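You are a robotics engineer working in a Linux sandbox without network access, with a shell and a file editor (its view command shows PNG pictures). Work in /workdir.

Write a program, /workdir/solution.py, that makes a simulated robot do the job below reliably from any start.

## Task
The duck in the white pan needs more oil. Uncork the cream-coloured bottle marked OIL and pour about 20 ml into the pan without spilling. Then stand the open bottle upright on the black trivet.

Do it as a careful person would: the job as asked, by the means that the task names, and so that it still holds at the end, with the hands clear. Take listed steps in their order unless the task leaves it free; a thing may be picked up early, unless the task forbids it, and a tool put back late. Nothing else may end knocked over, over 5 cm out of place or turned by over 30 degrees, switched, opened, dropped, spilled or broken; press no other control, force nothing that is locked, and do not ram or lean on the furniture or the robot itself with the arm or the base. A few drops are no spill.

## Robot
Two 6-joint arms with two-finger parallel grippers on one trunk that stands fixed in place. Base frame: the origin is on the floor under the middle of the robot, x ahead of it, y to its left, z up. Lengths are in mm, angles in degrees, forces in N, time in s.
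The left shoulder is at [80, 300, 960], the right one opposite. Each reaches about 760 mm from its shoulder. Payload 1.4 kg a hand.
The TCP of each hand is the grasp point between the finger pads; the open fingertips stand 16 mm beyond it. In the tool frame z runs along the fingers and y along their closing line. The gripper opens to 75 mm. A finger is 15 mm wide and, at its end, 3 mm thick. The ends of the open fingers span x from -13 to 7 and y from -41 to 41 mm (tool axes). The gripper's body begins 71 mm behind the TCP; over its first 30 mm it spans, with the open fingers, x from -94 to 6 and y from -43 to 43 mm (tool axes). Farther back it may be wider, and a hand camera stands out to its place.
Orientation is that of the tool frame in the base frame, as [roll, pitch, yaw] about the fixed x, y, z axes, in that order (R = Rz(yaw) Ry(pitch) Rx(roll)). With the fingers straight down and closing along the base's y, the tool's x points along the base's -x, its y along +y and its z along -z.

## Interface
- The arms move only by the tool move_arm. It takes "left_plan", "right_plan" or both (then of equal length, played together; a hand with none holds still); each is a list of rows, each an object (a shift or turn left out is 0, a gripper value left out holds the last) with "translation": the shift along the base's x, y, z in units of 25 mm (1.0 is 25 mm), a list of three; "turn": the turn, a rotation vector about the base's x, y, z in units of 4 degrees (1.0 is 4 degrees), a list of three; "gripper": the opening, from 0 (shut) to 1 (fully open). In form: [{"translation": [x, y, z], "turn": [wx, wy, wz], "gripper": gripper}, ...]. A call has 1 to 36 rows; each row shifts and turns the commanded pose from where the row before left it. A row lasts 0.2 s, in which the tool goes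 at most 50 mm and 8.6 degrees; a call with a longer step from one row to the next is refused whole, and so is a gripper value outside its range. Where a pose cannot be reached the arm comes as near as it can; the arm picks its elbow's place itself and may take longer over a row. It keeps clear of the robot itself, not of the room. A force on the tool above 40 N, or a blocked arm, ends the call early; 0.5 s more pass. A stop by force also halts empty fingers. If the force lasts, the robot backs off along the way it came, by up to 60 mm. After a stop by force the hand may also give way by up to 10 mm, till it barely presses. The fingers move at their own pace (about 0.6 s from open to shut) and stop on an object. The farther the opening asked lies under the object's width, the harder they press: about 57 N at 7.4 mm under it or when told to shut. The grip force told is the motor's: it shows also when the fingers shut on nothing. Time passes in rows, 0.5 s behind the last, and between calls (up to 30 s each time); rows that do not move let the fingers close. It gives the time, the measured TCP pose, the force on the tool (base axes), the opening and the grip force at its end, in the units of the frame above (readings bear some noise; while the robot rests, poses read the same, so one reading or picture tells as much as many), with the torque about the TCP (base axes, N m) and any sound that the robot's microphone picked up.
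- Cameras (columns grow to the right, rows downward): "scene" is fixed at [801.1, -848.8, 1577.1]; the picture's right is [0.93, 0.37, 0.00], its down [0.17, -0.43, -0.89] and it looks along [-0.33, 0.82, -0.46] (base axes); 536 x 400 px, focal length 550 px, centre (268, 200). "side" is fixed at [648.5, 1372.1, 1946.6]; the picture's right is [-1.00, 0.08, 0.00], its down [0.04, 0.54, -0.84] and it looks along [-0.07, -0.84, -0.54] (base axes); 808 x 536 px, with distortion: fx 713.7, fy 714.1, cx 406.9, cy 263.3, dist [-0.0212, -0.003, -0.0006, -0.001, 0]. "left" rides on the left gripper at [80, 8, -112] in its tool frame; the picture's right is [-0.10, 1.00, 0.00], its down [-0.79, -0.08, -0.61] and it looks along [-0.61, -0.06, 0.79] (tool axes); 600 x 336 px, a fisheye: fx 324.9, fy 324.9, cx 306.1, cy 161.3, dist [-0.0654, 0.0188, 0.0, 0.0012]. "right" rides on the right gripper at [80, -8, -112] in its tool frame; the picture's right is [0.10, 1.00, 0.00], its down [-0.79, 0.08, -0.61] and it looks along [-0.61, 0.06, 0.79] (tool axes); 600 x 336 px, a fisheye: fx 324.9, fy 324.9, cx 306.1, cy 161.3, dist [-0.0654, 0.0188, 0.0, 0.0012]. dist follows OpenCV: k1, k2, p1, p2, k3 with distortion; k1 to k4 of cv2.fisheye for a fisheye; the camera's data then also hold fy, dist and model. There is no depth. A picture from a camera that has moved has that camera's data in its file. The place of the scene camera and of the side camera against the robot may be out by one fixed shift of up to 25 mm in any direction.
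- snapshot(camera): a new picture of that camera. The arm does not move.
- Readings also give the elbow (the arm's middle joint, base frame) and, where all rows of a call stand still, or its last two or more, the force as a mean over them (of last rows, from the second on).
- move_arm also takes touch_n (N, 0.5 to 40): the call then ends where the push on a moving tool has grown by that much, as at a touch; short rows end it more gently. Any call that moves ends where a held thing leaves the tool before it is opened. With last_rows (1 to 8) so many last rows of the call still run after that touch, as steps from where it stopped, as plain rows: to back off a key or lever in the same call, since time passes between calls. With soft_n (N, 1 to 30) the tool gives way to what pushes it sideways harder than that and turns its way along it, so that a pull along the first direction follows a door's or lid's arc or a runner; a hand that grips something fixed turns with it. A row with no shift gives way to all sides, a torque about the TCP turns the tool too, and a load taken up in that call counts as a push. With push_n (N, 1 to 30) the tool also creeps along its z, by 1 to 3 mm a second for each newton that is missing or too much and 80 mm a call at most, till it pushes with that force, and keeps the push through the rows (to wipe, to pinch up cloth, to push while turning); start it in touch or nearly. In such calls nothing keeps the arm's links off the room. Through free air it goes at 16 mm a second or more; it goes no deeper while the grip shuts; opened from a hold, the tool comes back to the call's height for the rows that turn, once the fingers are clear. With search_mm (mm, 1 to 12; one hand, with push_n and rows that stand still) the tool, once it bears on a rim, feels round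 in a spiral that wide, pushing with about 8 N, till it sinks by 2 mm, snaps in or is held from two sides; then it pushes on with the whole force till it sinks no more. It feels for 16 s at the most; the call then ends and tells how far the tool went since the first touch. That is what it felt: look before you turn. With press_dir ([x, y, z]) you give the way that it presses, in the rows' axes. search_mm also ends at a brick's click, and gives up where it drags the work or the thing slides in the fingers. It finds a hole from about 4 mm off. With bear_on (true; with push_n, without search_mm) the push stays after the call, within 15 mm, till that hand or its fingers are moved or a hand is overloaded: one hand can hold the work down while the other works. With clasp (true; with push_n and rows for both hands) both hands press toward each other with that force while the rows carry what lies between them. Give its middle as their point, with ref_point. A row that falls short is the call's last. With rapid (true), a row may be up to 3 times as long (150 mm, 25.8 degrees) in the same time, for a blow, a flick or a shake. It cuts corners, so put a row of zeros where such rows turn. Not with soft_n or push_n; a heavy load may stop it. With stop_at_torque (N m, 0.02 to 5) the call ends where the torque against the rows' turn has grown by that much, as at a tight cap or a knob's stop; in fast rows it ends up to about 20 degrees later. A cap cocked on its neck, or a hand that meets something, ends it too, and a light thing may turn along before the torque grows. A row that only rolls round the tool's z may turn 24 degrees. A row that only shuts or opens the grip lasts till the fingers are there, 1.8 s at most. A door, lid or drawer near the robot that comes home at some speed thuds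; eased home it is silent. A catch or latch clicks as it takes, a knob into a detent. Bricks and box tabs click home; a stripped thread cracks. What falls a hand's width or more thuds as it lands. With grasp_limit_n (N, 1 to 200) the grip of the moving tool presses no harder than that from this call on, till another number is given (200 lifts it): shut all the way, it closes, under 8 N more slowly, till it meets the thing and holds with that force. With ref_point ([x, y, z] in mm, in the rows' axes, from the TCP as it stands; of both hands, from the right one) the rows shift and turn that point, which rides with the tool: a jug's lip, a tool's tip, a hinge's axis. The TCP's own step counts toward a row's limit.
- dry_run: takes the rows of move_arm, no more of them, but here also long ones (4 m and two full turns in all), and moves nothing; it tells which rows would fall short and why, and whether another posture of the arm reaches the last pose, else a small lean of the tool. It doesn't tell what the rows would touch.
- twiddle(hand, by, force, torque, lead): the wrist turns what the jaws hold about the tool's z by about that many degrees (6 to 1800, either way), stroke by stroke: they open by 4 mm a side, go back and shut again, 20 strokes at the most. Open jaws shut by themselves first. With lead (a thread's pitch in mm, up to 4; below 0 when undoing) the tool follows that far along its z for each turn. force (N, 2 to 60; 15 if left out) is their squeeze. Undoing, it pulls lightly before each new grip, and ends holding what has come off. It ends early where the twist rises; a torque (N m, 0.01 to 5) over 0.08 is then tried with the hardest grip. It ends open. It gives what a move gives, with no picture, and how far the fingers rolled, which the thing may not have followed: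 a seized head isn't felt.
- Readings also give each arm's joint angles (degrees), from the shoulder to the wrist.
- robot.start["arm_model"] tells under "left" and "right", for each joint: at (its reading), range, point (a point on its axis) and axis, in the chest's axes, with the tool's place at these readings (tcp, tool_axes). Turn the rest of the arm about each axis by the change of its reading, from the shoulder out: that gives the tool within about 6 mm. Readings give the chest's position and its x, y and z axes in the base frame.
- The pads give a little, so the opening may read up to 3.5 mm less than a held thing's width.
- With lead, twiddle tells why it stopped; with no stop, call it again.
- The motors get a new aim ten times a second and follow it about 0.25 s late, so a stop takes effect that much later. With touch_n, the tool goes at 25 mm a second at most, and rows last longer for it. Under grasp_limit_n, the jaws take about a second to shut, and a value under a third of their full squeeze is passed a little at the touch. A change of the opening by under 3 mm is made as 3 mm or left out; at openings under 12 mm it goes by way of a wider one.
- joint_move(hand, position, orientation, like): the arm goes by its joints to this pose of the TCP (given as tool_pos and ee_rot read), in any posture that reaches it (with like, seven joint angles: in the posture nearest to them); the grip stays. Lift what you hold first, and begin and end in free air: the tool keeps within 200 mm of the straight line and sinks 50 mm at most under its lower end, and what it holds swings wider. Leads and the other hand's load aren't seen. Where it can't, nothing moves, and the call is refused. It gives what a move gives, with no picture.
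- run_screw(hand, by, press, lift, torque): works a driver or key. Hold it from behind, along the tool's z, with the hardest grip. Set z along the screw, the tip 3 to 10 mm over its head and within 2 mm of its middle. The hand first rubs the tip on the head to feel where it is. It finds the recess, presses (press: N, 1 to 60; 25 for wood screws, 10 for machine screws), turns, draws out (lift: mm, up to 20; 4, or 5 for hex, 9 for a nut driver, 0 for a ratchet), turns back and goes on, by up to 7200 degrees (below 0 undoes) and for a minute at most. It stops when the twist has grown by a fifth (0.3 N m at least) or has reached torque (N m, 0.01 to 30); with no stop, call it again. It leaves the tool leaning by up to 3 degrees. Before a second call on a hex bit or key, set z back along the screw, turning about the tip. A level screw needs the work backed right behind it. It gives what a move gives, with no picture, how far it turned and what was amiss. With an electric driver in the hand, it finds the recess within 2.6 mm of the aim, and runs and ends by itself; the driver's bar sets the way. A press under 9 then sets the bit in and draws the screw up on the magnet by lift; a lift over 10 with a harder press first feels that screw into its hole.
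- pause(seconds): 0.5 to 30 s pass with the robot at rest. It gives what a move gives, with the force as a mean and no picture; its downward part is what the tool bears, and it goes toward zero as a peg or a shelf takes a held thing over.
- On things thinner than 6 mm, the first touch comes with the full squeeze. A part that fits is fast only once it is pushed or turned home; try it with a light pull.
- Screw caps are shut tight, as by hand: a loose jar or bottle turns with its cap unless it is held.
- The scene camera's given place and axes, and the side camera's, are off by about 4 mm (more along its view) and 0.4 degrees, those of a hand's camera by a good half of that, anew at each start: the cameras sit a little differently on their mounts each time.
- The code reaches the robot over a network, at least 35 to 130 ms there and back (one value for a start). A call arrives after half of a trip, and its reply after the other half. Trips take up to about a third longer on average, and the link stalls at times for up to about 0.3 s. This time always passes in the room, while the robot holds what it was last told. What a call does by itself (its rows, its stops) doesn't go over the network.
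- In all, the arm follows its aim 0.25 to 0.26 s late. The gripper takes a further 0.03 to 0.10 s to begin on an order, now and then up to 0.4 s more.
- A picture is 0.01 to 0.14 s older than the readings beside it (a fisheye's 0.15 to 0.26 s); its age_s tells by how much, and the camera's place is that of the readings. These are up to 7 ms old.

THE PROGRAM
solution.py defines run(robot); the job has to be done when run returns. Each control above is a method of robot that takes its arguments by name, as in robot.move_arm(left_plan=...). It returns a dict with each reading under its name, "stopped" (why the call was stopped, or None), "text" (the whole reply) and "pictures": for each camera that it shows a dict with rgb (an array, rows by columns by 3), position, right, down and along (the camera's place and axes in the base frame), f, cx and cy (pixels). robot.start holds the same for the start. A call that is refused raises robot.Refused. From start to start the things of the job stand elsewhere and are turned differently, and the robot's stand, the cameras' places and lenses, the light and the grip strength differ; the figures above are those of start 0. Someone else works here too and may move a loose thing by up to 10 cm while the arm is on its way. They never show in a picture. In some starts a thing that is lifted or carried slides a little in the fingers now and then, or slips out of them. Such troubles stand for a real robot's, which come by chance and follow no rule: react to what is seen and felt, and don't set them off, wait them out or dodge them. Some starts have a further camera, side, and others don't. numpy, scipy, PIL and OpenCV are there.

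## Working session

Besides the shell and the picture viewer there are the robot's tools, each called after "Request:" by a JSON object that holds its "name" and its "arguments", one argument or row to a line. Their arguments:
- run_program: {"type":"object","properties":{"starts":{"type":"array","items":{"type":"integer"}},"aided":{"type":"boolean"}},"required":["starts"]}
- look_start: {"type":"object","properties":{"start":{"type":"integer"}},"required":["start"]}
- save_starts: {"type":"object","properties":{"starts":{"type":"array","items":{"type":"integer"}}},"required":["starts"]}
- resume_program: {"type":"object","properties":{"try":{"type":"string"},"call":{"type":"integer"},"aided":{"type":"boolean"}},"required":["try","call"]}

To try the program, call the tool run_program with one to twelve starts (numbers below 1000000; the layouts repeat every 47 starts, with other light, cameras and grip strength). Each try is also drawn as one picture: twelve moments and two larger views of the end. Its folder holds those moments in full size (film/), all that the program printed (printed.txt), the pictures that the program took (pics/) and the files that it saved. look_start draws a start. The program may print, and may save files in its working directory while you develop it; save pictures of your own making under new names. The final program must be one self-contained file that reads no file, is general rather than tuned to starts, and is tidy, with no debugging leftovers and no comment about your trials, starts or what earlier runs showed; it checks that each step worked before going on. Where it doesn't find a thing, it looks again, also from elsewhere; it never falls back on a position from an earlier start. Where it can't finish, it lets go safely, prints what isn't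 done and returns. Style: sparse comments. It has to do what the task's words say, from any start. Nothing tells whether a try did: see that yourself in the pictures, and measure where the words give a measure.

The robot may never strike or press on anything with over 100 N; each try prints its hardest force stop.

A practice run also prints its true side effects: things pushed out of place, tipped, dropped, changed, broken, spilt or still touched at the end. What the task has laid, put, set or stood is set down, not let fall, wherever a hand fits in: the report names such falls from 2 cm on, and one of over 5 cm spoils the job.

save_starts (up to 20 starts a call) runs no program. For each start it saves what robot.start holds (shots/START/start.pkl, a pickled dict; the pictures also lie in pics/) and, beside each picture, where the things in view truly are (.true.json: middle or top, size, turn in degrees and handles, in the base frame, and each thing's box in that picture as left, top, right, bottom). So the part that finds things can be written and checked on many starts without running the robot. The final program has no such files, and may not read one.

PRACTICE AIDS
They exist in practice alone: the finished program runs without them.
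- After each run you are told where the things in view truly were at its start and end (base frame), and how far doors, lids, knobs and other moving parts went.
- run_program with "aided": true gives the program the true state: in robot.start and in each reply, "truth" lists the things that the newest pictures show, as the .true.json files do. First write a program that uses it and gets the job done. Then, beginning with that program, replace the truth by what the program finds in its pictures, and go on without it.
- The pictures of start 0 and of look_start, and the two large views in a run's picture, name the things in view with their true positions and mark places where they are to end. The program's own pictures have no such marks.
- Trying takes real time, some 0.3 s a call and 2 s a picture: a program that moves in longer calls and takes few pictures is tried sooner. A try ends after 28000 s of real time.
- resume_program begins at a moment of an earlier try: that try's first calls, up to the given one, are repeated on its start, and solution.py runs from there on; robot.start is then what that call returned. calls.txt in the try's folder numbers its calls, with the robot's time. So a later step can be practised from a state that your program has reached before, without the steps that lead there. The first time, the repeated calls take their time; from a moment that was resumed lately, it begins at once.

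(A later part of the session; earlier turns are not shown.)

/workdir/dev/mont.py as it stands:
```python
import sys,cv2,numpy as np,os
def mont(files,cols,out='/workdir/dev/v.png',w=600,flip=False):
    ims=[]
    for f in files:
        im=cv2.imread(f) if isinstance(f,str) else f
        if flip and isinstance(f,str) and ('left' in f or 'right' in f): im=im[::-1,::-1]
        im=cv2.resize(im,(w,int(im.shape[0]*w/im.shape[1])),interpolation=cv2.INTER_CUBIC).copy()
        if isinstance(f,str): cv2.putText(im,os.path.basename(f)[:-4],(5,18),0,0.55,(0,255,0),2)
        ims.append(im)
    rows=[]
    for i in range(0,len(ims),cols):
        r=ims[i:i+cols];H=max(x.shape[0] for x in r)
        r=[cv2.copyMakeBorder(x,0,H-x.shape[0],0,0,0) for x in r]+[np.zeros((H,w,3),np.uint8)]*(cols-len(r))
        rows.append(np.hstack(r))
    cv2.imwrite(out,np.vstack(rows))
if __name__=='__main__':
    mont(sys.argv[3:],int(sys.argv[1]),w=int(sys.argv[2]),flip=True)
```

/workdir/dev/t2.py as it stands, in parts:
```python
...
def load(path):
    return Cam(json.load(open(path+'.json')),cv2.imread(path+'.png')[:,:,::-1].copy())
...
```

Request:
{"name": "run_program", "arguments": {
  "starts": [0,2,3,7,9,12],
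  "aided": true
}}

```text
start 0: the program ran to its end; ended at 27 s after 26 calls; force stops 0; side effects: oil is still touched; picture: runs/013_start0/film.png
truly, at the start (base frame, mm): oil bottle middle [420.0, -154.0, 976.0], turned 37.0 degrees; shallow casserole pan middle [770.0, -60.0, 934.0], turned -90.0 degrees; trivet top [430.0, 206.0, 918.0], turned -119.0 degrees; trivet middle [430.0, 206.0, 909.0], turned -119.0 degrees; cork stopper middle [420.0, -154.0, 1055.0], turned 37.0 degrees; hob power key middle [624.0, 60.0, 905.0], slid to -0.0 (shut 0.0, open 2.0); top drawer unit drawer middle [640.0, 400.0, 777.0], slid to 0.0 (shut 0.0, open 635.0); slotted turner middle [758.0, 267.0, 916.0], turned -2.0 degrees; steel mixing bowl middle [715.0, 450.0, 950.0], turned -90.0 degrees; minus key middle [624.0, 15.0, 905.0], slid to -0.0 (shut 0.0, open 2.0)
truly, at the end (base frame, mm): oil bottle middle [369.0, -21.0, 1101.0], turned 86.0 degrees; shallow casserole pan middle [770.0, -60.0, 934.0], turned -90.0 degrees; trivet top [430.0, 206.0, 918.0], turned -119.0 degrees; cork stopper middle [365.0, 6.0, 1176.0], turned 86.0 degrees; trivet middle [430.0, 206.0, 909.0], turned -119.0 degrees; plus key middle [624.0, -25.0, 905.0], slid to -0.0 (shut 0.0, open 2.0); minus key middle [624.0, 15.0, 905.0], slid to -0.0 (shut 0.0, open 2.0); left zone key middle [624.0, -90.0, 905.0], slid to -0.0 (shut 0.0, open 2.0); hob power key middle [624.0, 60.0, 905.0], slid to -0.0 (shut 0.0, open 2.0); middle zone key middle [624.0, -145.0, 905.0], slid to -0.0 (shut 0.0, open 2.0); duck piece middle [668.0, 4.0, 924.0], turned -90.0 degrees; duck piece middle [665.0, -86.0, 921.0], turned -90.0 degrees; duck piece middle [685.0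, -57.0, 919.0], turned -90.0 degrees; duck piece middle [691.0, 6.0, 920.0], turned -90.0 degrees; right zone key middle [624.0, -200.0, 905.0], slid to -0.0 (shut 0.0, open 2.0); duck piece middle [698.0, 43.0, 924.0], turned -90.0 degrees
truly, parts that move: hob power key slides from 0 (shut) to 2 (open) mm: -0 at the start, -0 to -0 on the way, -0 at the end; top drawer unit drawer slides from 0 (shut) to 635 (open) mm: 0 at the start, 0 to 0 on the way, 0 at the end; minus key slides from 0 (shut) to 2 (open) mm: -0 at the start, -0 to -0 on the way, -0 at the end; right zone key slides from 0 (shut) to 2 (open) mm: -0 at the start, -0 to -0 on the way, -0 at the end; middle zone key slides from 0 (shut) to 2 (open) mm: -0 at the start, -0 to -0 on the way, -0 at the end; left zone key slides from 0 (shut) to 2 (open) mm: -0 at the start, -0 to -0 on the way, -0 at the end; plus key slides from 0 (shut) to 2 (open) mm: -0 at the start, -0 to -0 on the way, -0 at the end
26.6 42.6

start 2: the program ran to its end; ended at 27 s after 26 calls; force stops 0; side effects: oil is still touched; picture: runs/013_start2/film.png
truly, at the start (base frame, mm): oil bottle middle [441.0, -26.0, 976.0], turned 151.0 degrees; shallow casserole pan middle [770.0, -60.0, 934.0], turned -90.0 degrees; trivet top [417.0, 137.0, 918.0], turned 106.0 degrees; trivet middle [417.0, 137.0, 909.0], turned 106.0 degrees; cork stopper middle [441.0, -26.0, 1055.0], turned 151.0 degrees; hob power key middle [624.0, 60.0, 905.0], slid to -0.0 (shut 0.0, open 2.0); top drawer unit drawer middle [640.0, 400.0, 777.0], slid to 0.0 (shut 0.0, open 635.0); slotted turner middle [758.0, 267.0, 916.0], turned -2.0 degrees; steel mixing bowl middle [715.0, 450.0, 950.0], turned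 -90.0 degrees; minus key middle [624.0, 15.0, 905.0], slid to -0.0 (shut 0.0, open 2.0)
truly, at the end (base frame, mm): oil bottle middle [368.0, -26.0, 1105.0], turned 176.0 degrees; shallow casserole pan middle [770.0, -60.0, 934.0], turned -90.0 degrees; trivet top [417.0, 137.0, 918.0], turned 106.0 degrees; cork stopper middle [373.0, -1.0, 1181.0], turned 176.0 degrees; trivet middle [417.0, 137.0, 909.0], turned 106.0 degrees; plus key middle [624.0, -25.0, 905.0], slid to -0.0 (shut 0.0, open 2.0); minus key middle [624.0, 15.0, 905.0], slid to -0.0 (shut 0.0, open 2.0); left zone key middle [624.0, -90.0, 905.0], slid to -0.0 (shut 0.0, open 2.0); hob power key middle [624.0, 60.0, 905.0], slid to -0.0 (shut 0.0, open 2.0); middle zone key middle [624.0, -145.0, 905.0], slid to -0.0 (shut 0.0, open 2.0); duck piece middle [668.0, 4.0, 924.0], turned -90.0 degrees; duck piece middle [665.0, -86.0, 921.0], turned -90.0 degrees; duck piece middle [685.0, -57.0, 919.0], turned -90.0 degrees; right zone key middle [624.0, -200.0, 905.0], slid to -0.0 (shut 0.0, open 2.0); duck piece middle [691.0, 6.0, 920.0], turned -90.0 degrees; duck piece middle [680.0, -140.0, 921.0], turned -90.0 degrees
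truly, parts that move: hob power key slides from 0 (shut) to 2 (open) mm: -0 at the start, -0 to -0 on the way, -0 at the end; top drawer unit drawer slides from 0 (shut) to 635 (open) mm: 0 at the start, 0 to 0 on the way, 0 at the end; minus key slides from 0 (shut) to 2 (open) mm: -0 at the start, -0 to -0 on the way, -0 at the end; right zone key slides from 0 (shut) to 2 (open) mm: -0 at the start, -0 to -0 on the way, -0 at the end; middle zone key slides from 0 (shut) to 2 (open) mm: -0 at the start, -0 to -0 on the way, -0 at the end; left zone key slides from 0 (shut) to 2 (open) mm: -0 at the start, -0 to -0 on the way, -0 at the end; plus key slides from 0 (shut) to 2 (open) mm: -0 at the start, -0 to -0 on the way, -0 at the end
27.1 48.6

start 3: the program ran to its end; ended at 28 s after 25 calls; force stops 0; side effects: oil is still touched; picture: runs/013_start3/film.png
truly, at the start (base frame, mm): oil bottle middle [480.0, -133.0, 976.0], turned 20.0 degrees; shallow casserole pan middle [770.0, -60.0, 934.0], turned -90.0 degrees; trivet top [421.0, 147.0, 918.0], turned -53.0 degrees; trivet middle [421.0, 147.0, 909.0], turned -53.0 degrees; cork stopper middle [480.0, -133.0, 1055.0], turned 20.0 degrees; top drawer unit drawer middle [640.0, 400.0, 777.0], slid to 0.0 (shut 0.0, open 635.0); slotted turner middle [758.0, 267.0, 916.0], turned -2.0 degrees; steel mixing bowl middle [715.0, 450.0, 950.0], turned -90.0 degrees
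truly, at the end (base frame, mm): oil bottle middle [371.0, -25.0, 1111.0], turned 87.0 degrees; shallow casserole pan middle [770.0, -60.0, 934.0], turned -90.0 degrees; trivet top [421.0, 147.0, 918.0], turned -53.0 degrees; cork stopper middle [374.0, -1.0, 1186.0], turned 87.0 degrees; trivet middle [421.0, 147.0, 909.0], turned -53.0 degrees; plus key middle [624.0, -25.0, 905.0], slid to -0.0 (shut 0.0, open 2.0); minus key middle [624.0, 15.0, 905.0], slid to -0.0 (shut 0.0, open 2.0); left zone key middle [624.0, -90.0, 905.0], slid to -0.0 (shut 0.0, open 2.0); hob power key middle [624.0, 60.0, 905.0], slid to -0.0 (shut 0.0, open 2.0); middle zone key middle [624.0, -145.0, 905.0], slid to -0.0 (shut 0.0, open 2.0); duck piece middle [668.0, 4.0, 924.0], turned -90.0 degrees; duck piece middle [665.0, -86.0, 921.0], turned -90.0 degrees; duck piece middle [685.0, -57.0, 919.0], turned -90.0 degrees; right zone key middle [624.0, -200.0, 905.0], slid to -0.0 (shut 0.0, open 2.0); duck piece middle [691.0, 6.0, 920.0], turned -90.0 degrees; duck piece middle [680.0, -140.0, 921.0], turned -90.0 degrees
truly, parts that move: top drawer unit drawer slides from 0 (shut) to 635 (open) mm: 0 at the start, 0 to 0 on the way, 0 at the end; right zone key slides from 0 (shut) to 2 (open) mm: -0 at the start, -0 to -0 on the way, -0 at the end; middle zone key slides from 0 (shut) to 2 (open) mm: -0 at the start, -0 to -0 on the way, -0 at the end; left zone key slides from 0 (shut) to 2 (open) mm: -0 at the start, -0 to -0 on the way, -0 at the end; plus key slides from 0 (shut) to 2 (open) mm: -0 at the start, -0 to -0 on the way, -0 at the end; minus key slides from 0 (shut) to 2 (open) mm: -0 at the start, -0 to -0 on the way, -0 at the end; hob power key slides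 from 0 (shut) to 2 (open) mm: -0 at the start, -0 to -0 on the way, -0 at the end
27.6 42.9

start 7: the program ran to its end; ended at 27 s after 26 calls; force stops 0; side effects: oil is still touched; picture: runs/013_start7/film.png
truly, at the start (base frame, mm): oil bottle middle [422.0, -183.0, 976.0], turned 53.0 degrees; shallow casserole pan middle [820.0, -210.0, 934.0], turned -90.0 degrees; trivet top [482.0, 28.0, 918.0], turned -110.0 degrees; cork stopper middle [422.0, -183.0, 1055.0], turned 53.0 degrees; trivet middle [482.0, 28.0, 909.0], turned -110.0 degrees; middle zone key middle [674.0, -295.0, 905.0], slid to -0.0 (shut 0.0, open 2.0); right zone key middle [674.0, -350.0, 905.0], slid to -0.0 (shut 0.0, open 2.0); left zone key middle [674.0, -240.0, 905.0], slid to -0.0 (shut 0.0, open 2.0); plus key middle [674.0, -175.0, 905.0], slid to -0.0 (shut 0.0, open 2.0); minus key middle [674.0, -135.0, 905.0], slid to -0.0 (shut 0.0, open 2.0); top drawer unit drawer middle [690.0, 250.0, 777.0], slid to 0.0 (shut 0.0, open 635.0); duck piece middle [715.0, -236.0, 921.0], turned -90.0 degrees; hob power key middle [674.0, -90.0, 905.0], slid to -0.0 (shut 0.0, open 2.0); duck piece middle [730.0, -290.0, 921.0], turned -90.0 degrees; top pan drawer unit pan drawer middle [689.0, -450.0, 776.0], slid to 0.0 (shut 0.0, open 635.0); duck piece middle [735.0, -207.0, 919.0], turned -90.0 degrees
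truly, at the end (base frame, mm): oil bottle middle [375.0, -31.0, 1112.0], turned 88.0 degrees; shallow casserole pan middle [820.0, -210.0, 934.0], turned -90.0 degrees; trivet top [482.0, 28.0, 918.0], turned -110.0 degrees; cork stopper middle [382.0, -7.0, 1187.0], turned 88.0 degrees; trivet middle [482.0, 28.0, 909.0], turned -110.0 degrees; hob power key middle [674.0, -90.0, 905.0], slid to -0.0 (shut 0.0, open 2.0); minus key middle [674.0, -135.0, 905.0], slid to -0.0 (shut 0.0, open 2.0); plus key middle [674.0, -175.0, 905.0], slid to -0.0 (shut 0.0, open 2.0); duck piece middle [718.0, -146.0, 924.0], turned -90.0 degrees; left zone key middle [674.0, -240.0, 905.0], slid to -0.0 (shut 0.0, open 2.0); duck piece middle [748.0, -107.0, 924.0], turned -90.0 degrees; duck piece middle [741.0, -144.0, 920.0], turned -90.0 degrees; duck piece middle [756.0, -134.0, 920.0], turned -90.0 degrees; duck piece middle [735.0, -207.0, 919.0], turned -90.0 degrees; duck piece middle [715.0, -236.0, 921.0], turned -90.0 degrees
truly, parts that move: middle zone key slides from 0 (shut) to 2 (open) mm: -0 at the start, -0 to -0 on the way, -0 at the end; right zone key slides from 0 (shut) to 2 (open) mm: -0 at the start, -0 to -0 on the way, -0 at the end; left zone key slides from 0 (shut) to 2 (open) mm: -0 at the start, -0 to -0 on the way, -0 at the end; plus key slides from 0 (shut) to 2 (open) mm: -0 at the start, -0 to -0 on the way, -0 at the end; minus key slides from 0 (shut) to 2 (open) mm: -0 at the start, -0 to -0 on the way, -0 at the end; top drawer unit drawer slides from 0 (shut) to 635 (open) mm: 0 at the start, 0 to 0 on the way, 0 at the end; hob power key slides from 0 (shut) to 2 (open) mm: -0 at the start, -0 to -0 on the way, -0 at the end; top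 pan drawer unit pan drawer slides from 0 (shut) to 635 (open) mm: 0 at the start, 0 to 0 on the way, 0 at the end
26.5 42.8

start 9: the program ran to its end; ended at 38 s after 32 calls; force stops 0; side effects: oil is still touched; picture: runs/013_start9/film.png
truly, at the start (base frame, mm): oil bottle middle [518.0, -304.0, 976.0], turned 63.0 degrees; shallow casserole pan middle [820.0, -210.0, 934.0], turned -90.0 degrees; trivet top [471.0, 93.0, 918.0], turned -118.0 degrees; trivet middle [471.0, 93.0, 909.0], turned -118.0 degrees; cork stopper middle [518.0, -304.0, 1055.0], turned 63.0 degrees; middle zone key middle [674.0, -295.0, 905.0], slid to -0.0 (shut 0.0, open 2.0); right zone key middle [674.0, -350.0, 905.0], slid to -0.0 (shut 0.0, open 2.0); left zone key middle [674.0, -240.0, 905.0], slid to -0.0 (shut 0.0, open 2.0); plus key middle [674.0, -175.0, 905.0], slid to -0.0 (shut 0.0, open 2.0); top drawer unit drawer middle [690.0, 250.0, 777.0], slid to 0.0 (shut 0.0, open 635.0); minus key middle [674.0, -135.0, 905.0], slid to -0.0 (shut 0.0, open 2.0); duck piece middle [715.0, -236.0, 921.0], turned -90.0 degrees; top pan drawer unit pan drawer middle [689.0, -450.0, 776.0], slid to 0.0 (shut 0.0, open 635.0); duck piece middle [730.0, -290.0, 921.0], turned -90.0 degrees; hob power key middle [674.0, -90.0, 905.0], slid to -0.0 (shut 0.0, open 2.0); duck piece middle [735.0, -207.0, 919.0], turned -90.0 degrees
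truly, at the end (base frame, mm): oil bottle middle [373.0, -25.0, 1105.0], turned 177.0 degrees; shallow casserole pan middle [820.0, -210.0, 934.0], turned -90.0 degrees; trivet top [471.0, 93.0, 918.0], turned -118.0 degrees; cork stopper middle [374.0, 2.0, 1180.0], turned 177.0 degrees; trivet middle [471.0, 93.0, 909.0], turned -118.0 degrees; hob power key middle [674.0, -90.0, 905.0], slid to -0.0 (shut 0.0, open 2.0); minus key middle [674.0, -135.0, 905.0], slid to -0.0 (shut 0.0, open 2.0); plus key middle [674.0, -175.0, 905.0], slid to -0.0 (shut 0.0, open 2.0); duck piece middle [718.0, -146.0, 924.0], turned -90.0 degrees; left zone key middle [674.0, -240.0, 905.0], slid to -0.0 (shut 0.0, open 2.0); duck piece middle [748.0, -107.0, 924.0], turned -90.0 degrees; duck piece middle [741.0, -144.0, 920.0], turned -90.0 degrees; duck piece middle [756.0, -134.0, 920.0], turned -90.0 degrees; duck piece middle [735.0, -207.0, 919.0], turned -90.0 degrees; duck piece middle [715.0, -236.0, 921.0], turned -90.0 degrees
truly, parts that move: middle zone key slides from 0 (shut) to 2 (open) mm: -0 at the start, -0 to -0 on the way, -0 at the end; right zone key slides from 0 (shut) to 2 (open) mm: -0 at the start, -0 to -0 on the way, -0 at the end; left zone key slides from 0 (shut) to 2 (open) mm: -0 at the start, -0 to -0 on the way, -0 at the end; plus key slides from 0 (shut) to 2 (open) mm: -0 at the start, -0 to -0 on the way, -0 at the end; top drawer unit drawer slides from 0 (shut) to 635 (open) mm: 0 at the start, 0 to 0 on the way, 0 at the end; minus key slides from 0 (shut) to 2 (open) mm: -0 at the start, -0 to -0 on the way, -0 at the end; top pan drawer unit pan drawer slides from 0 (shut) to 635 (open) mm: 0 at the start, 0 to 0 on the way,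 0 at the end; hob power key slides from 0 (shut) to 2 (open) mm: -0 at the start, -0 to -0 on the way, -0 at the end
37.6 48.6

start 12: the program ran to its end; ended at 28 s after 26 calls; force stops 0; side effects: oil is still touched; picture: runs/013_start12/film.png
truly, at the start (base frame, mm): oil bottle middle [441.0, -158.0, 976.0], turned -95.0 degrees; shallow casserole pan middle [770.0, -60.0, 934.0], turned -90.0 degrees; trivet top [456.0, 154.0, 918.0], turned 66.0 degrees; trivet middle [456.0, 154.0, 909.0], turned 66.0 degrees; cork stopper middle [441.0, -158.0, 1055.0], turned -95.0 degrees; hob power key middle [624.0, 60.0, 905.0], slid to -0.0 (shut 0.0, open 2.0); top drawer unit drawer middle [640.0, 400.0, 777.0], slid to 0.0 (shut 0.0, open 635.0); slotted turner middle [758.0, 267.0, 916.0], turned -2.0 degrees; steel mixing bowl middle [715.0, 450.0, 950.0], turned -90.0 degrees; minus key middle [624.0, 15.0, 905.0], slid to -0.0 (shut 0.0, open 2.0)
truly, at the end (base frame, mm): oil bottle middle [369.0, -28.0, 1113.0], turned -4.0 degrees; shallow casserole pan middle [770.0, -60.0, 934.0], turned -90.0 degrees; trivet top [456.0, 154.0, 918.0], turned 66.0 degrees; cork stopper middle [371.0, -5.0, 1189.0], turned -4.0 degrees; trivet middle [456.0, 154.0, 909.0], turned 66.0 degrees; plus key middle [624.0, -25.0, 905.0], slid to -0.0 (shut 0.0, open 2.0); minus key middle [624.0, 15.0, 905.0], slid to -0.0 (shut 0.0, open 2.0); left zone key middle [624.0, -90.0, 905.0], slid to -0.0 (shut 0.0, open 2.0); hob power key middle [624.0, 60.0, 905.0], slid to -0.0 (shut 0.0, open 2.0); middle zone key middle [624.0, -145.0, 905.0], slid to -0.0 (shut 0.0, open 2.0); duck piece middle [668.0, 4.0, 924.0], turned -90.0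 degrees; duck piece middle [665.0, -86.0, 921.0], turned -90.0 degrees; duck piece middle [685.0, -57.0, 919.0], turned -90.0 degrees; right zone key middle [624.0, -200.0, 905.0], slid to -0.0 (shut 0.0, open 2.0); duck piece middle [691.0, 6.0, 920.0], turned -90.0 degrees; duck piece middle [680.0, -140.0, 921.0], turned -90.0 degrees
truly, parts that move: hob power key slides from 0 (shut) to 2 (open) mm: -0 at the start, -0 to -0 on the way, -0 at the end; top drawer unit drawer slides from 0 (shut) to 635 (open) mm: 0 at the start, 0 to 0 on the way, 0 at the end; minus key slides from 0 (shut) to 2 (open) mm: -0 at the start, -0 to -0 on the way, -0 at the end; right zone key slides from 0 (shut) to 2 (open) mm: -0 at the start, -0 to -0 on the way, -0 at the end; middle zone key slides from 0 (shut) to 2 (open) mm: -0 at the start, -0 to -0 on the way, -0 at the end; left zone key slides from 0 (shut) to 2 (open) mm: -0 at the start, -0 to -0 on the way, -0 at the end; plus key slides from 0 (shut) to 2 (open) mm: -0 at the start, -0 to -0 on the way, -0 at the end
27.9 48.8
```

```bash
cd /workdir; ls runs; cat runs/013*/log.txt
```

```text
003_start1
004_start1
005_start1
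006_start1
007_start1
008_start1
009_start1
010_start1
011_start1
012_start1
013_start0
013_start12
013_start2
013_start3
013_start7
013_start9
go left 1.0 to [ 270.   301.9 1160. ] err [-33.3   0.3 100. ] [ -0.3 -25.9  -0.1] F [4.2, 1.1, 3.6] q [-0. -2. 88. 86. 90. -0.]
go right 1.0 to [ 270.  -460.7 1160. ] err [ 32.3  -1.  122.2] [ -0.3 -33.2   0.3] F [-0.3, 0.4, -2.7] q [-36.   0.  91.  88.  89. -36.]
   ! ['right hand out of reach, approached as far as the arm can: row 2 (row 2: joint 4 at its end (1 is at the shoulder); short by 20.0 mm and 5.0 degrees)']
go right 5.2 to [ 294.9 -204.7 1120. ] err [ 9.2 50.4 15.8] [ 1.5 -7.1  4.3] F [0.8, -0.8, 1.6] q [  9. -20.  94.  76.  84.  -7.]
go left 5.2 to [ 290.  330. 1130.] err [-9.4 11.9 35.1] [ -1.3  -4.2 -10.7] F [-0.6, -1.4, -3.2] q [ -5.  -7.  84.  87.  84. -18.]
   ! ['left hand out of reach, approached as far as the arm can: row 1 (row 1: joint 4 at its end (1 is at the shoulder); short by 5.0 mm and 1.0 degrees)']
bottle [ 420. -154.  900.] yaw 37.0 nat 22.056080059577535 heading 37.0 margin 28.22125613064449
go right 9.2 to [ 372.1 -190.1 1058. ] err [-0.1 -0.1  0.7] [0.  0.4 0.1] F [0.3, -1.6, 1.9] q [ 10. -26. 125.  24.  67. -14.]
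go right 11.1 to [ 400. -169. 1015.] err [ 0.5 -0.4 -2.8] [ 0.3 -0.2 -0. ] F [0.2, -0.1, 1.0] q [ 11. -23. 142.  -8.  66.  -9.]
go right 12.8 to [ 420. -154.  988.] err [-1.  -0.3  1.5] [ 0.1 -0.  -0.3] F [-1.4, -0.8, 1.6] q [ 13. -14. 147. -26.  66.  -7.]
gap 42.6 14.6
go right 16.5 to [ 422.3 -153.6 1077.5] err [ 8.3  2.3 31.1] [ 1.2 -5.4  0.3] F [0.8, -0.1, -5.1] q [ 13. -20. 132.  -1.  67.  -6.]
go right 21.3 to [ 373.8  -22.5 1120.6] err [ 0.4 -0.   0.4] [-0.1 -0.3 -0.4] F [1.6, -0.3, -2.2] q [ 28.  10.  74.  58.  44. -43.]
gap 42.6
go left 24.0 to [ 338.7  133.4 1163.1] err [ 4.9 -1.6 -2.4] [-0.2  0.1 -0.4] F [0.4, 1.0, 1.5] q [ 13. -10.  84.  63.  47. -25.]
go left 26.6 to [ 354.3   76.6 1176. ] err [-0.3  0.4 -0.3] [-0.3 -0.2  0.2] F [-3.5, -0.3, -3.5] q [ 21.   3.  70.  67.  43. -34.]
go left 1.0 to [ 270.   302.6 1160. ] err [-28.8  -0.1 100.8] [ -0.4 -27.9  -0.1] F [0.0, 0.1, -0.6] q [-0. -1. 87. 87. 90. -0.]
go right 1.0 to [ 270.  -461.9 1160. ] err [ 27.5  -0.7 112.4] [  0.1 -30.3   0.3] F [-0.2, 1.3, -2.4] q [-37.  -0.  89.  88.  87. -37.]
   ! ['right hand out of reach, approached as far as the arm can: row 2 (row 2: joint 4 at its end (1 is at the shoulder); short by 12.0 mm and 2.0 degrees)']
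go right 5.3 to [ 314.5 -205.1 1120. ] err [11.  34.3 10.4] [ 0.9 -4.4  2.7] F [-1.0, -1.4, -1.4] q [ 12. -19.  93.  72.  87.  -4.]
go left 5.3 to [ 290.  330. 1130.] err [-3.5 11.9 37.8] [ -1.5  -5.6 -11.8] F [1.7, -1.3, 0.2] q [ -5.  -7.  84.  88.  85. -18.]
   ! ['left hand out of reach, approached as far as the arm can: row 2 (row 2: joint 4 at its end (1 is at the shoulder); short by 17.0 mm and 5.0 degrees)']
bottle [ 441. -158.  900.] yaw -95.0 nat 20.432310681211252 heading -5.0 margin 35.07228562998782
go right 9.4 to [ 381.2 -152.8 1058. ] err [-0.3 -1.4 -0.8] [ 0.2  0.4 -0.2] F [0.2, -0.4, 2.2] q [ 39. -17. 118.  27. 127.  25.]
go right 11.3 to [ 416.1 -155.8 1015. ] err [ 0.1 -2.1 -0.2] [-0.3 -0.3  0.2] F [-0.5, -0.2, 2.5] q [ 37. -14. 135.  -8. 129.  16.]
go right 13.0 to [ 441. -158.  988.] err [ 0.1  0.3 -0.4] [-0.2  0.1  0.4] F [-0.4, 1.2, 3.5] q [ 34.  -6. 140. -24. 128.  12.]
gap 48.8 14.2
go right 16.3 to [ 440.8 -158.3 1077.9] err [ 4.9  2.9 29.9] [ 2.8 -4.6 -0.1] F [0.4, -1.3, -6.1] q [ 34. -12. 126.  -0. 127.  11.]
go right 22.5 to [ 373.8  -22.5 1120.6] err [ 1.6  0.4 -1.6] [-0.3  0.4 -0.2] F [3.8, 0.4, 0.2] q [ 28.   9.  74.  58.  44. -43.]
gap 48.8
go left 25.4 to [ 338.7  133.4 1163.1] err [ 0.1 -2.  -3.7] [ 0.1  0.3 -0.4] F [-1.7, 0.9, -0.4] q [ 12. -10.  84.  63.  46. -26.]
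go left 27.9 to [ 354.3   76.6 1176. ] err [-0.   0.9 -0.3] [ 0.  -0.2  0.2] F [-2.7, 0.2, -2.3] q [ 21.   3.  70.  66.  43. -33.]
go left 1.1 to [ 270.   302.7 1160. ] err [-27.7   0.  100.9] [ -0.5 -28.1  -0.2] F [3.3, 1.4, 1.1] q [-0. -2. 87. 88. 90. -0.]
go right 1.1 to [ 270.  -462.5 1160. ] err [ 28.8   1.1 113.5] [  0.  -30.6   0.2] F [-0.2, 0.7, -1.3] q [-38.  -0.  89.  88.  88. -37.]
   ! ['right hand out of reach, approached as far as the arm can: row 2 (row 2: joint 4 at its end (1 is at the shoulder); short by 12.0 mm and 2.0 degrees)']
go right 5.8 to [ 331.4 -104.8 1120. ] err [18.7 74.1 14.6] [ 1.9 -6.4  7.1] F [-2.1, -2.3, -5.7] q [ 24. -11.  88.  72.  86.  -3.]
go left 5.8 to [ 290.  330. 1130.] err [-3.9 13.  39.7] [ -1.6  -6.2 -11.9] F [-1.8, -1.1, -2.8] q [ -5.  -7.  84.  88.  85. -17.]
   ! ['left hand out of reach, approached as far as the arm can: row 2 (row 2: joint 4 at its end (1 is at the shoulder); short by 12.0 mm and 4.0 degrees)']
bottle [441. -26. 900.] yaw 151.0 nat 35.72774577958977 heading 61.0 margin 44.004825274920265
go right 10.2 to [ 411.9  -78.5 1058. ] err [-1.2 -1.2  0.4] [-0.2  0.1 -0.1] F [-0.8, 1.3, 0.3] q [ 22.  -3. 107.  23.  56. -22.]
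go right 13.1 to [ 428.9  -47.9 1015. ] err [ 0.4 -1.5  1.2] [-0.  -0.3 -0.3] F [-1.7, -1.5, 0.2] q [ 23.   0. 124. -12.  54. -14.]
go right 14.6 to [441. -26. 988.] err [ 1.  -1.6 -1.8] [-0.2 -0.2 -0.6] F [-0.1, -0.9, 1.6] q [ 25.   7. 126. -25.  55. -11.]
gap 48.6 16.5
go right 18.4 to [ 442.6  -24.5 1080.3] err [ 6.8  5.2 34.6] [ 2.5 -5.4  0.1] F [-0.9, -0.4, -5.3] q [ 25.   2. 114.  -2.  55. -11.]
go right 22.6 to [ 373.8  -22.5 1120.6] err [0.9 0.3 1.9] [ 0.4 -0.4 -0.1] F [1.1, 0.2, 0.0] q [ 28.  10.  74.  58.  44. -43.]
gap 48.6
go left 25.5 to [ 338.7  133.4 1163.1] err [ 0.7 -0.7 -5.8] [ 0.3  0.6 -0.7] F [0.9, 0.5, 3.1] q [ 13. -10.  83.  63.  47. -25.]
go left 27.1 to [ 354.3   76.6 1176. ] err [-1.4 -0.8  1.8] [ 0.   0.1 -0.2] F [-3.9, 0.6, -4.6] q [ 20.   2.  71.  65.  43. -33.]
go left 1.0 to [ 270.   301.7 1160. ] err [-27.   -0.8 102.6] [ -0.4 -28.1  -0. ] F [-1.5, 1.1, -3.6] q [-0. -2. 88. 87. 90. -0.]
go right 1.0 to [ 270.  -462.7 1160. ] err [ 27.7  -0.3 112.6] [  0.2 -30.2   0.5] F [-0.4, 1.7, -2.9] q [-37.  -0.  89.  88.  87. -37.]
   ! ['right hand out of reach, approached as far as the arm can: row 2 (row 2: joint 4 at its end (1 is at the shoulder); short by 12.0 mm and 2.0 degrees)']
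go right 5.7 to [ 354.6 -182.9 1120. ] err [27.6 63.6 16.7] [ 1.6 -7.5  5. ] F [1.2, -2.8, 0.8] q [ 10. -12.  89.  73.  86.  -6.]
go left 5.7 to [ 290.  330. 1130.] err [-4.5 15.5 41. ] [ -1.9  -6.7 -12.6] F [-0.5, -1.2, -2.4] q [ -4.  -7.  84.  88.  85. -16.]
   ! ['left hand out of reach, approached as far as the arm can: row 2 (row 2: joint 4 at its end (1 is at the shoulder); short by 13.0 mm and 4.0 degrees)']
bottle [ 480. -133.  900.] yaw 20.0 nat 21.707265996456563 heading 20.0 margin 39.00404257718873
go right 9.8 to [ 423.6 -153.5 1058. ] err [-0.2  0.7  1.7] [-0.   0.1 -0. ] F [0.7, 0.7, 1.9] q [ 23. -14. 119.  16.  92.   1.]
go right 11.8 to [ 456.5 -141.6 1015. ] err [-0.6 -0.6 -2.4] [-0.5  0.   0.2] F [1.1, 0.0, 1.1] q [ 23. -10. 134. -16.  93.   1.]
go right 13.6 to [ 480. -133.  988.] err [ 1.1 -1.4  2. ] [ 0.1 -0.1 -0.2] F [-0.7, -0.1, 1.6] q [ 23.  -1. 136. -30.  92.   1.]
gap 42.9 15.1
go right 17.1 to [ 479.3 -132.2 1076.8] err [ 7.   2.6 36.9] [ 2.3 -5.4 -0.2] F [-0.3, 0.9, -8.2] q [ 23.  -7. 123.  -6.  92.   0.]
go right 22.9 to [ 373.8  -22.5 1120.6] err [ 0.1 -0.9  0.6] [ 0.5  0.2 -0.1] F [4.2, 1.0, -0.6] q [ 28.  10.  74.  58.  44. -43.]
gap 42.9
go left 25.9 to [ 338.7  133.4 1163.1] err [ 0.1 -2.9 -3.6] [ 0.4  0.6 -0.6] F [-3.8, -1.0, -2.8] q [ 12. -10.  84.  63.  46. -25.]
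go left 27.6 to [ 354.3   76.6 1176. ] err [-1.1  0.3  2.6] [-0.  -0.2  0.2] F [-3.3, 0.2, -4.5] q [ 20.   2.  71.  66.  43. -34.]
go left 1.8 to [ 305.1  301.7 1030. ] err [ 0.9 -0.3 -1.1] [-0.   0.1 -0. ] F [-3.5, 0.8, -1.7] q [-0.  4. 88. 87. 90. -0.]
go right 1.8 to [ 307.  -301.2 1030. ] err [-0.1 -0.6 -0.6] [-0.   0.3 -0. ] F [-4.4, -1.0, -3.2] q [ 0.  4. 88. 87. 90. -0.]
go left 3.7 to [ 270.  302. 1160.] err [0.9 0.4 4.9] [-0.  -1.1  0. ] F [-1.1, -0.5, -5.4] q [ -1. -21.  82.  85.  90.  -0.]
go right 3.7 to [ 270.  -300.6 1160. ] err [0.8 0.2 3.8] [-0.  -1.6  0.2] F [-0.1, 2.0, -2.1] q [ -0. -20.  80.  86.  90.   0.]
go right 8.0 to [ 293.6 -224.6 1120. ] err [ 0.8  1.1 -0.5] [-0.2 -0.2  0.2] F [0.7, -1.5, 2.3] q [ 18. -23.  95.  70.  90.   0.]
go left 8.0 to [ 290.  330. 1130.] err [ 2.8  9.5 -2.4] [ 0.8  5.3 -6.9] F [0.1, -1.0, 1.0] q [ -8. -13.  80.  88.  79. -24.]
   ! ['left hand out of reach, approached as far as the arm can: row 2 (row 2: joint 4 at its end (1 is at the shoulder); short by 6.0 mm and 4.0 degrees)']
bottle [ 422. -183.  900.] yaw 53.0 nat 17.92539128195152 heading 53.0 margin 27.067683954985426
go right 11.2 to [ 385.9 -230.9 1058. ] err [-0.3 -2.6 -0.6] [ 0.5  0.2 -0.1] F [0.0, 0.2, 1.3] q [ -6. -15. 114.  39.  43. -40.]
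go right 14.0 to [ 407. -203. 1015.] err [ 0.4 -0.3  2.1] [-0.2 -0.1 -0.1] F [-0.1, -1.3, 1.7] q [ -4. -14. 134.   0.  37. -25.]
go right 16.3 to [ 422. -183.  988.] err [-0.4 -0.8 -0.3] [-0.1 -0.1 -0.3] F [-1.1, -0.5, 1.8] q [ -0.  -8. 140. -17.  39. -19.]
gap 42.8 17.7
go right 19.5 to [ 423.1 -182.7 1077.6] err [ 5.9  0.9 23.8] [ 0.3 -4.6  0.7] F [-0.6, 1.1, -5.8] q [ -0. -14. 125.   7.  40. -19.]
go right 22.6 to [ 373.8  -22.5 1120.6] err [-1.7 -0.7  0.3] [ 0.2 -0.1 -0.4] F [5.6, 0.2, 1.8] q [ 28.  11.  73.  59.  44. -43.]
gap 42.8
go left 25.0 to [ 338.7  133.4 1163.1] err [-0.4 -3.   1.5] [-0.9  0.1 -0.3] F [-0.8, 0.2, 1.6] q [ 12.  -9.  84.  64.  47. -26.]
go left 26.5 to [ 354.3   76.6 1176. ] err [-2.   0.2  1.6] [-0.  -0.3  0.1] F [-2.9, 0.8, -3.3] q [ 20.   3.  70.  66.  43. -34.]
go left 1.8 to [ 306.8  302.3 1030. ] err [ 1.1 -0.3  1.2] [0. 0. 0.] F [-6.6, 0.3, -5.3] q [-0.  4. 89. 86. 90. -0.]
go right 1.8 to [ 306.  -302.3 1030. ] err [ 2.7 -1.3  3.3] [ 0.  -0.2 -0.1] F [-4.6, 0.1, -3.7] q [ 0.  4. 90. 86. 90. -0.]
go left 3.9 to [ 270.   302.6 1160. ] err [-1.4 -0.3  3.7] [ 0.1 -1.1 -0.1] F [-0.4, 0.1, -4.8] q [ -1. -20.  81.  85.  89.  -1.]
go right 3.9 to [ 270. -301. 1160.] err [-1.8  1.1 -0.3] [-0.  -0.9  0.1] F [0.0, -0.4, -1.8] q [ -1. -20.  79.  86.  90.  -0.]
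go right 8.4 to [ 383.  -302.9 1120. ] err [ 6.1  0.3 -1.1] [-0.  -0.3 -0.1] F [-1.9, -0.9, -3.5] q [-1. -8. 84. 66. 90. -0.]
go left 8.4 to [ 290.  330. 1130.] err [ 3.6  9.9 -4.3] [ 0.9  5.6 -7.6] F [0.6, -0.1, 4.1] q [ -8. -14.  80.  88.  79. -24.]
   ! ['left hand out of reach, approached as far as the arm can: row 2 (row 2: joint 4 at its end (1 is at the shoulder); short by 4.0 mm and 4.0 degrees)']
bottle [ 518. -304.  900.] yaw 63.0 nat -0.4754727324478732 heading -27.0 margin 41.94197347052096
go right 13.7 to [ 464.5 -276.8 1058. ] err [-0.7  0.1  0.3] [-0.1  0.   0.2] F [1.2, -0.6, 2.1] q [ 15.  -5. 108.  24. 125.  24.]
go right 18.8 to [ 495.7 -292.7 1015. ] err [-1.3 -0.2 -0.8] [ 0.1 -0.   0.2] F [-2.6, 0.0, -2.9] q [ 13.  -2. 125. -10. 128.  15.]
go right 21.8 to [ 518. -304.  988.] err [-0.7  0.6  1.1] [0.  0.2 0.2] F [0.2, -0.3, 0.2] q [ 11.   5. 129. -26. 127.  11.]
gap 48.6 23.4
go right 25.4 to [ 519.2 -304.1 1077.1] err [ 8.6  0.1 33. ] [ 1.  -5.5 -0.2] F [1.7, -0.9, -5.1] q [ 11.  -0. 117.  -2. 126.  11.]
go right 32.4 to [ 373.8  -22.5 1120.6] err [ 0.3 -0.5  0.6] [ 0.1  0.3 -0.3] F [1.7, -0.5, -1.5] q [ 28.  10.  74.  58.  44. -43.]
gap 48.6
go left 34.9 to [ 338.7  133.4 1163.1] err [-0.7 -1.1  2.6] [-0.6 -0.8 -0.4] F [0.6, 1.0, -0.7] q [ 13.  -9.  84.  63.  47. -25.]
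go left 37.6 to [ 354.3   76.6 1176. ] err [-0.1  1.2 -1. ] [0.1 0.3 0.4] F [-1.1, 0.1, -1.2] q [ 21.   2.  70.  66.  43. -34.]
```

```bash
cd /workdir && cat > dev/show.py <<'E'
import sys,pickle,cv2,numpy as np,glob
sys.path.insert(0,'dev')
from mont import mont
tags=sys.argv[1].split(','); ims=[]
for d in sys.argv[2:]:
    D=pickle.load(open(d+'/data.pkl','rb'))
    for t in tags:
        im=D[t]['pic']['rgb'][:,:,::-1]
        if D[t]['hand'] is not None: im=im[::-1,::-1]
        im=im.copy(); cv2.putText(im,d.split('_')[-1]+' '+t,(5,18),0,0.6,(0,255,0),2); ims.append(im)
mont(ims,len(tags),w=min(600,2000//len(tags)))
E
python3 dev/show.py top,A,G,cork runs/013*
```

```text
(no output)
```

View /workdir/dev/v.png

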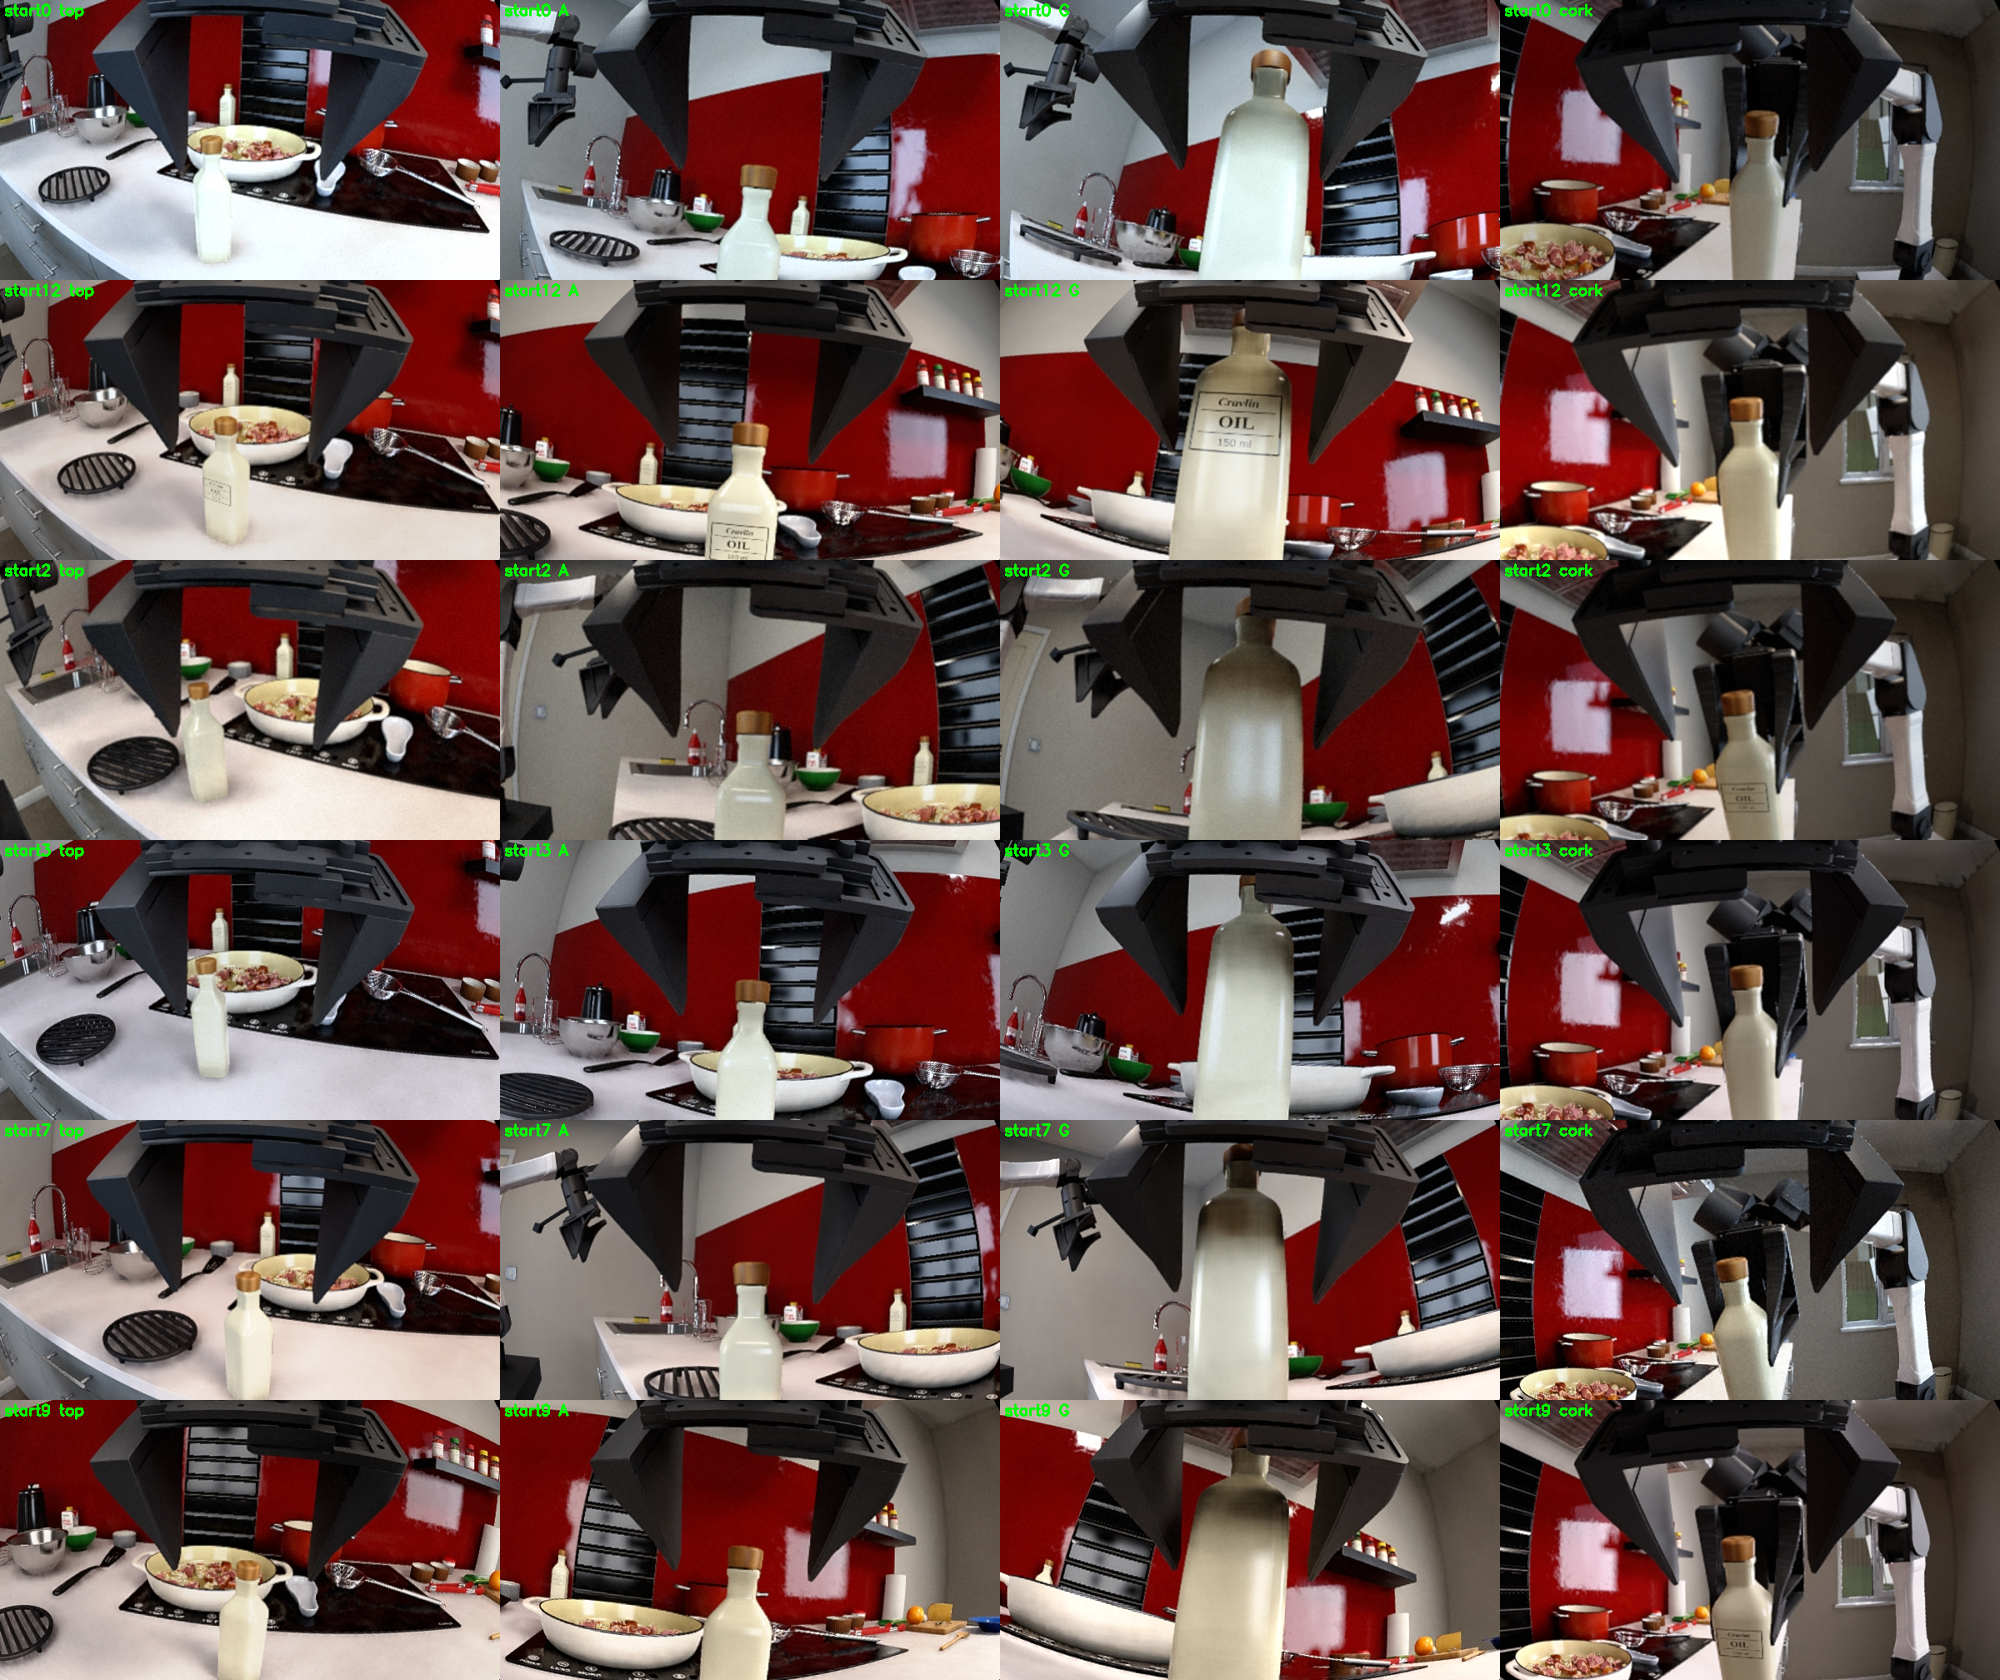

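```bash
cd /workdir && python3 - <<'E'
import sys,pickle,cv2,numpy as np,glob
sys.path.insert(0,'dev')
from mont import mont
ims=[]
for s,t,box in ((0,'top',(215,150,295,325)),(12,'top',(232,155,312,330)),(2,'top',(210,135,290,310)),(3,'top',(215,125,295,300)),(0,'A',(265,160,345,335)),(12,'A',(250,160,330,335)),(12,'cork',(258,130,338,305)),(3,'cork',(258,140,338,315))):
    im=pickle.load(open(f'runs/013_start{s}/data.pkl','rb'))[t]['pic']['rgb'][::-1,::-1,::-1]
    ims.append(im[box[1]:box[3],box[0]:box[2]].copy())
mont(ims,4,w=400)
E
```

```text
(no output)
```

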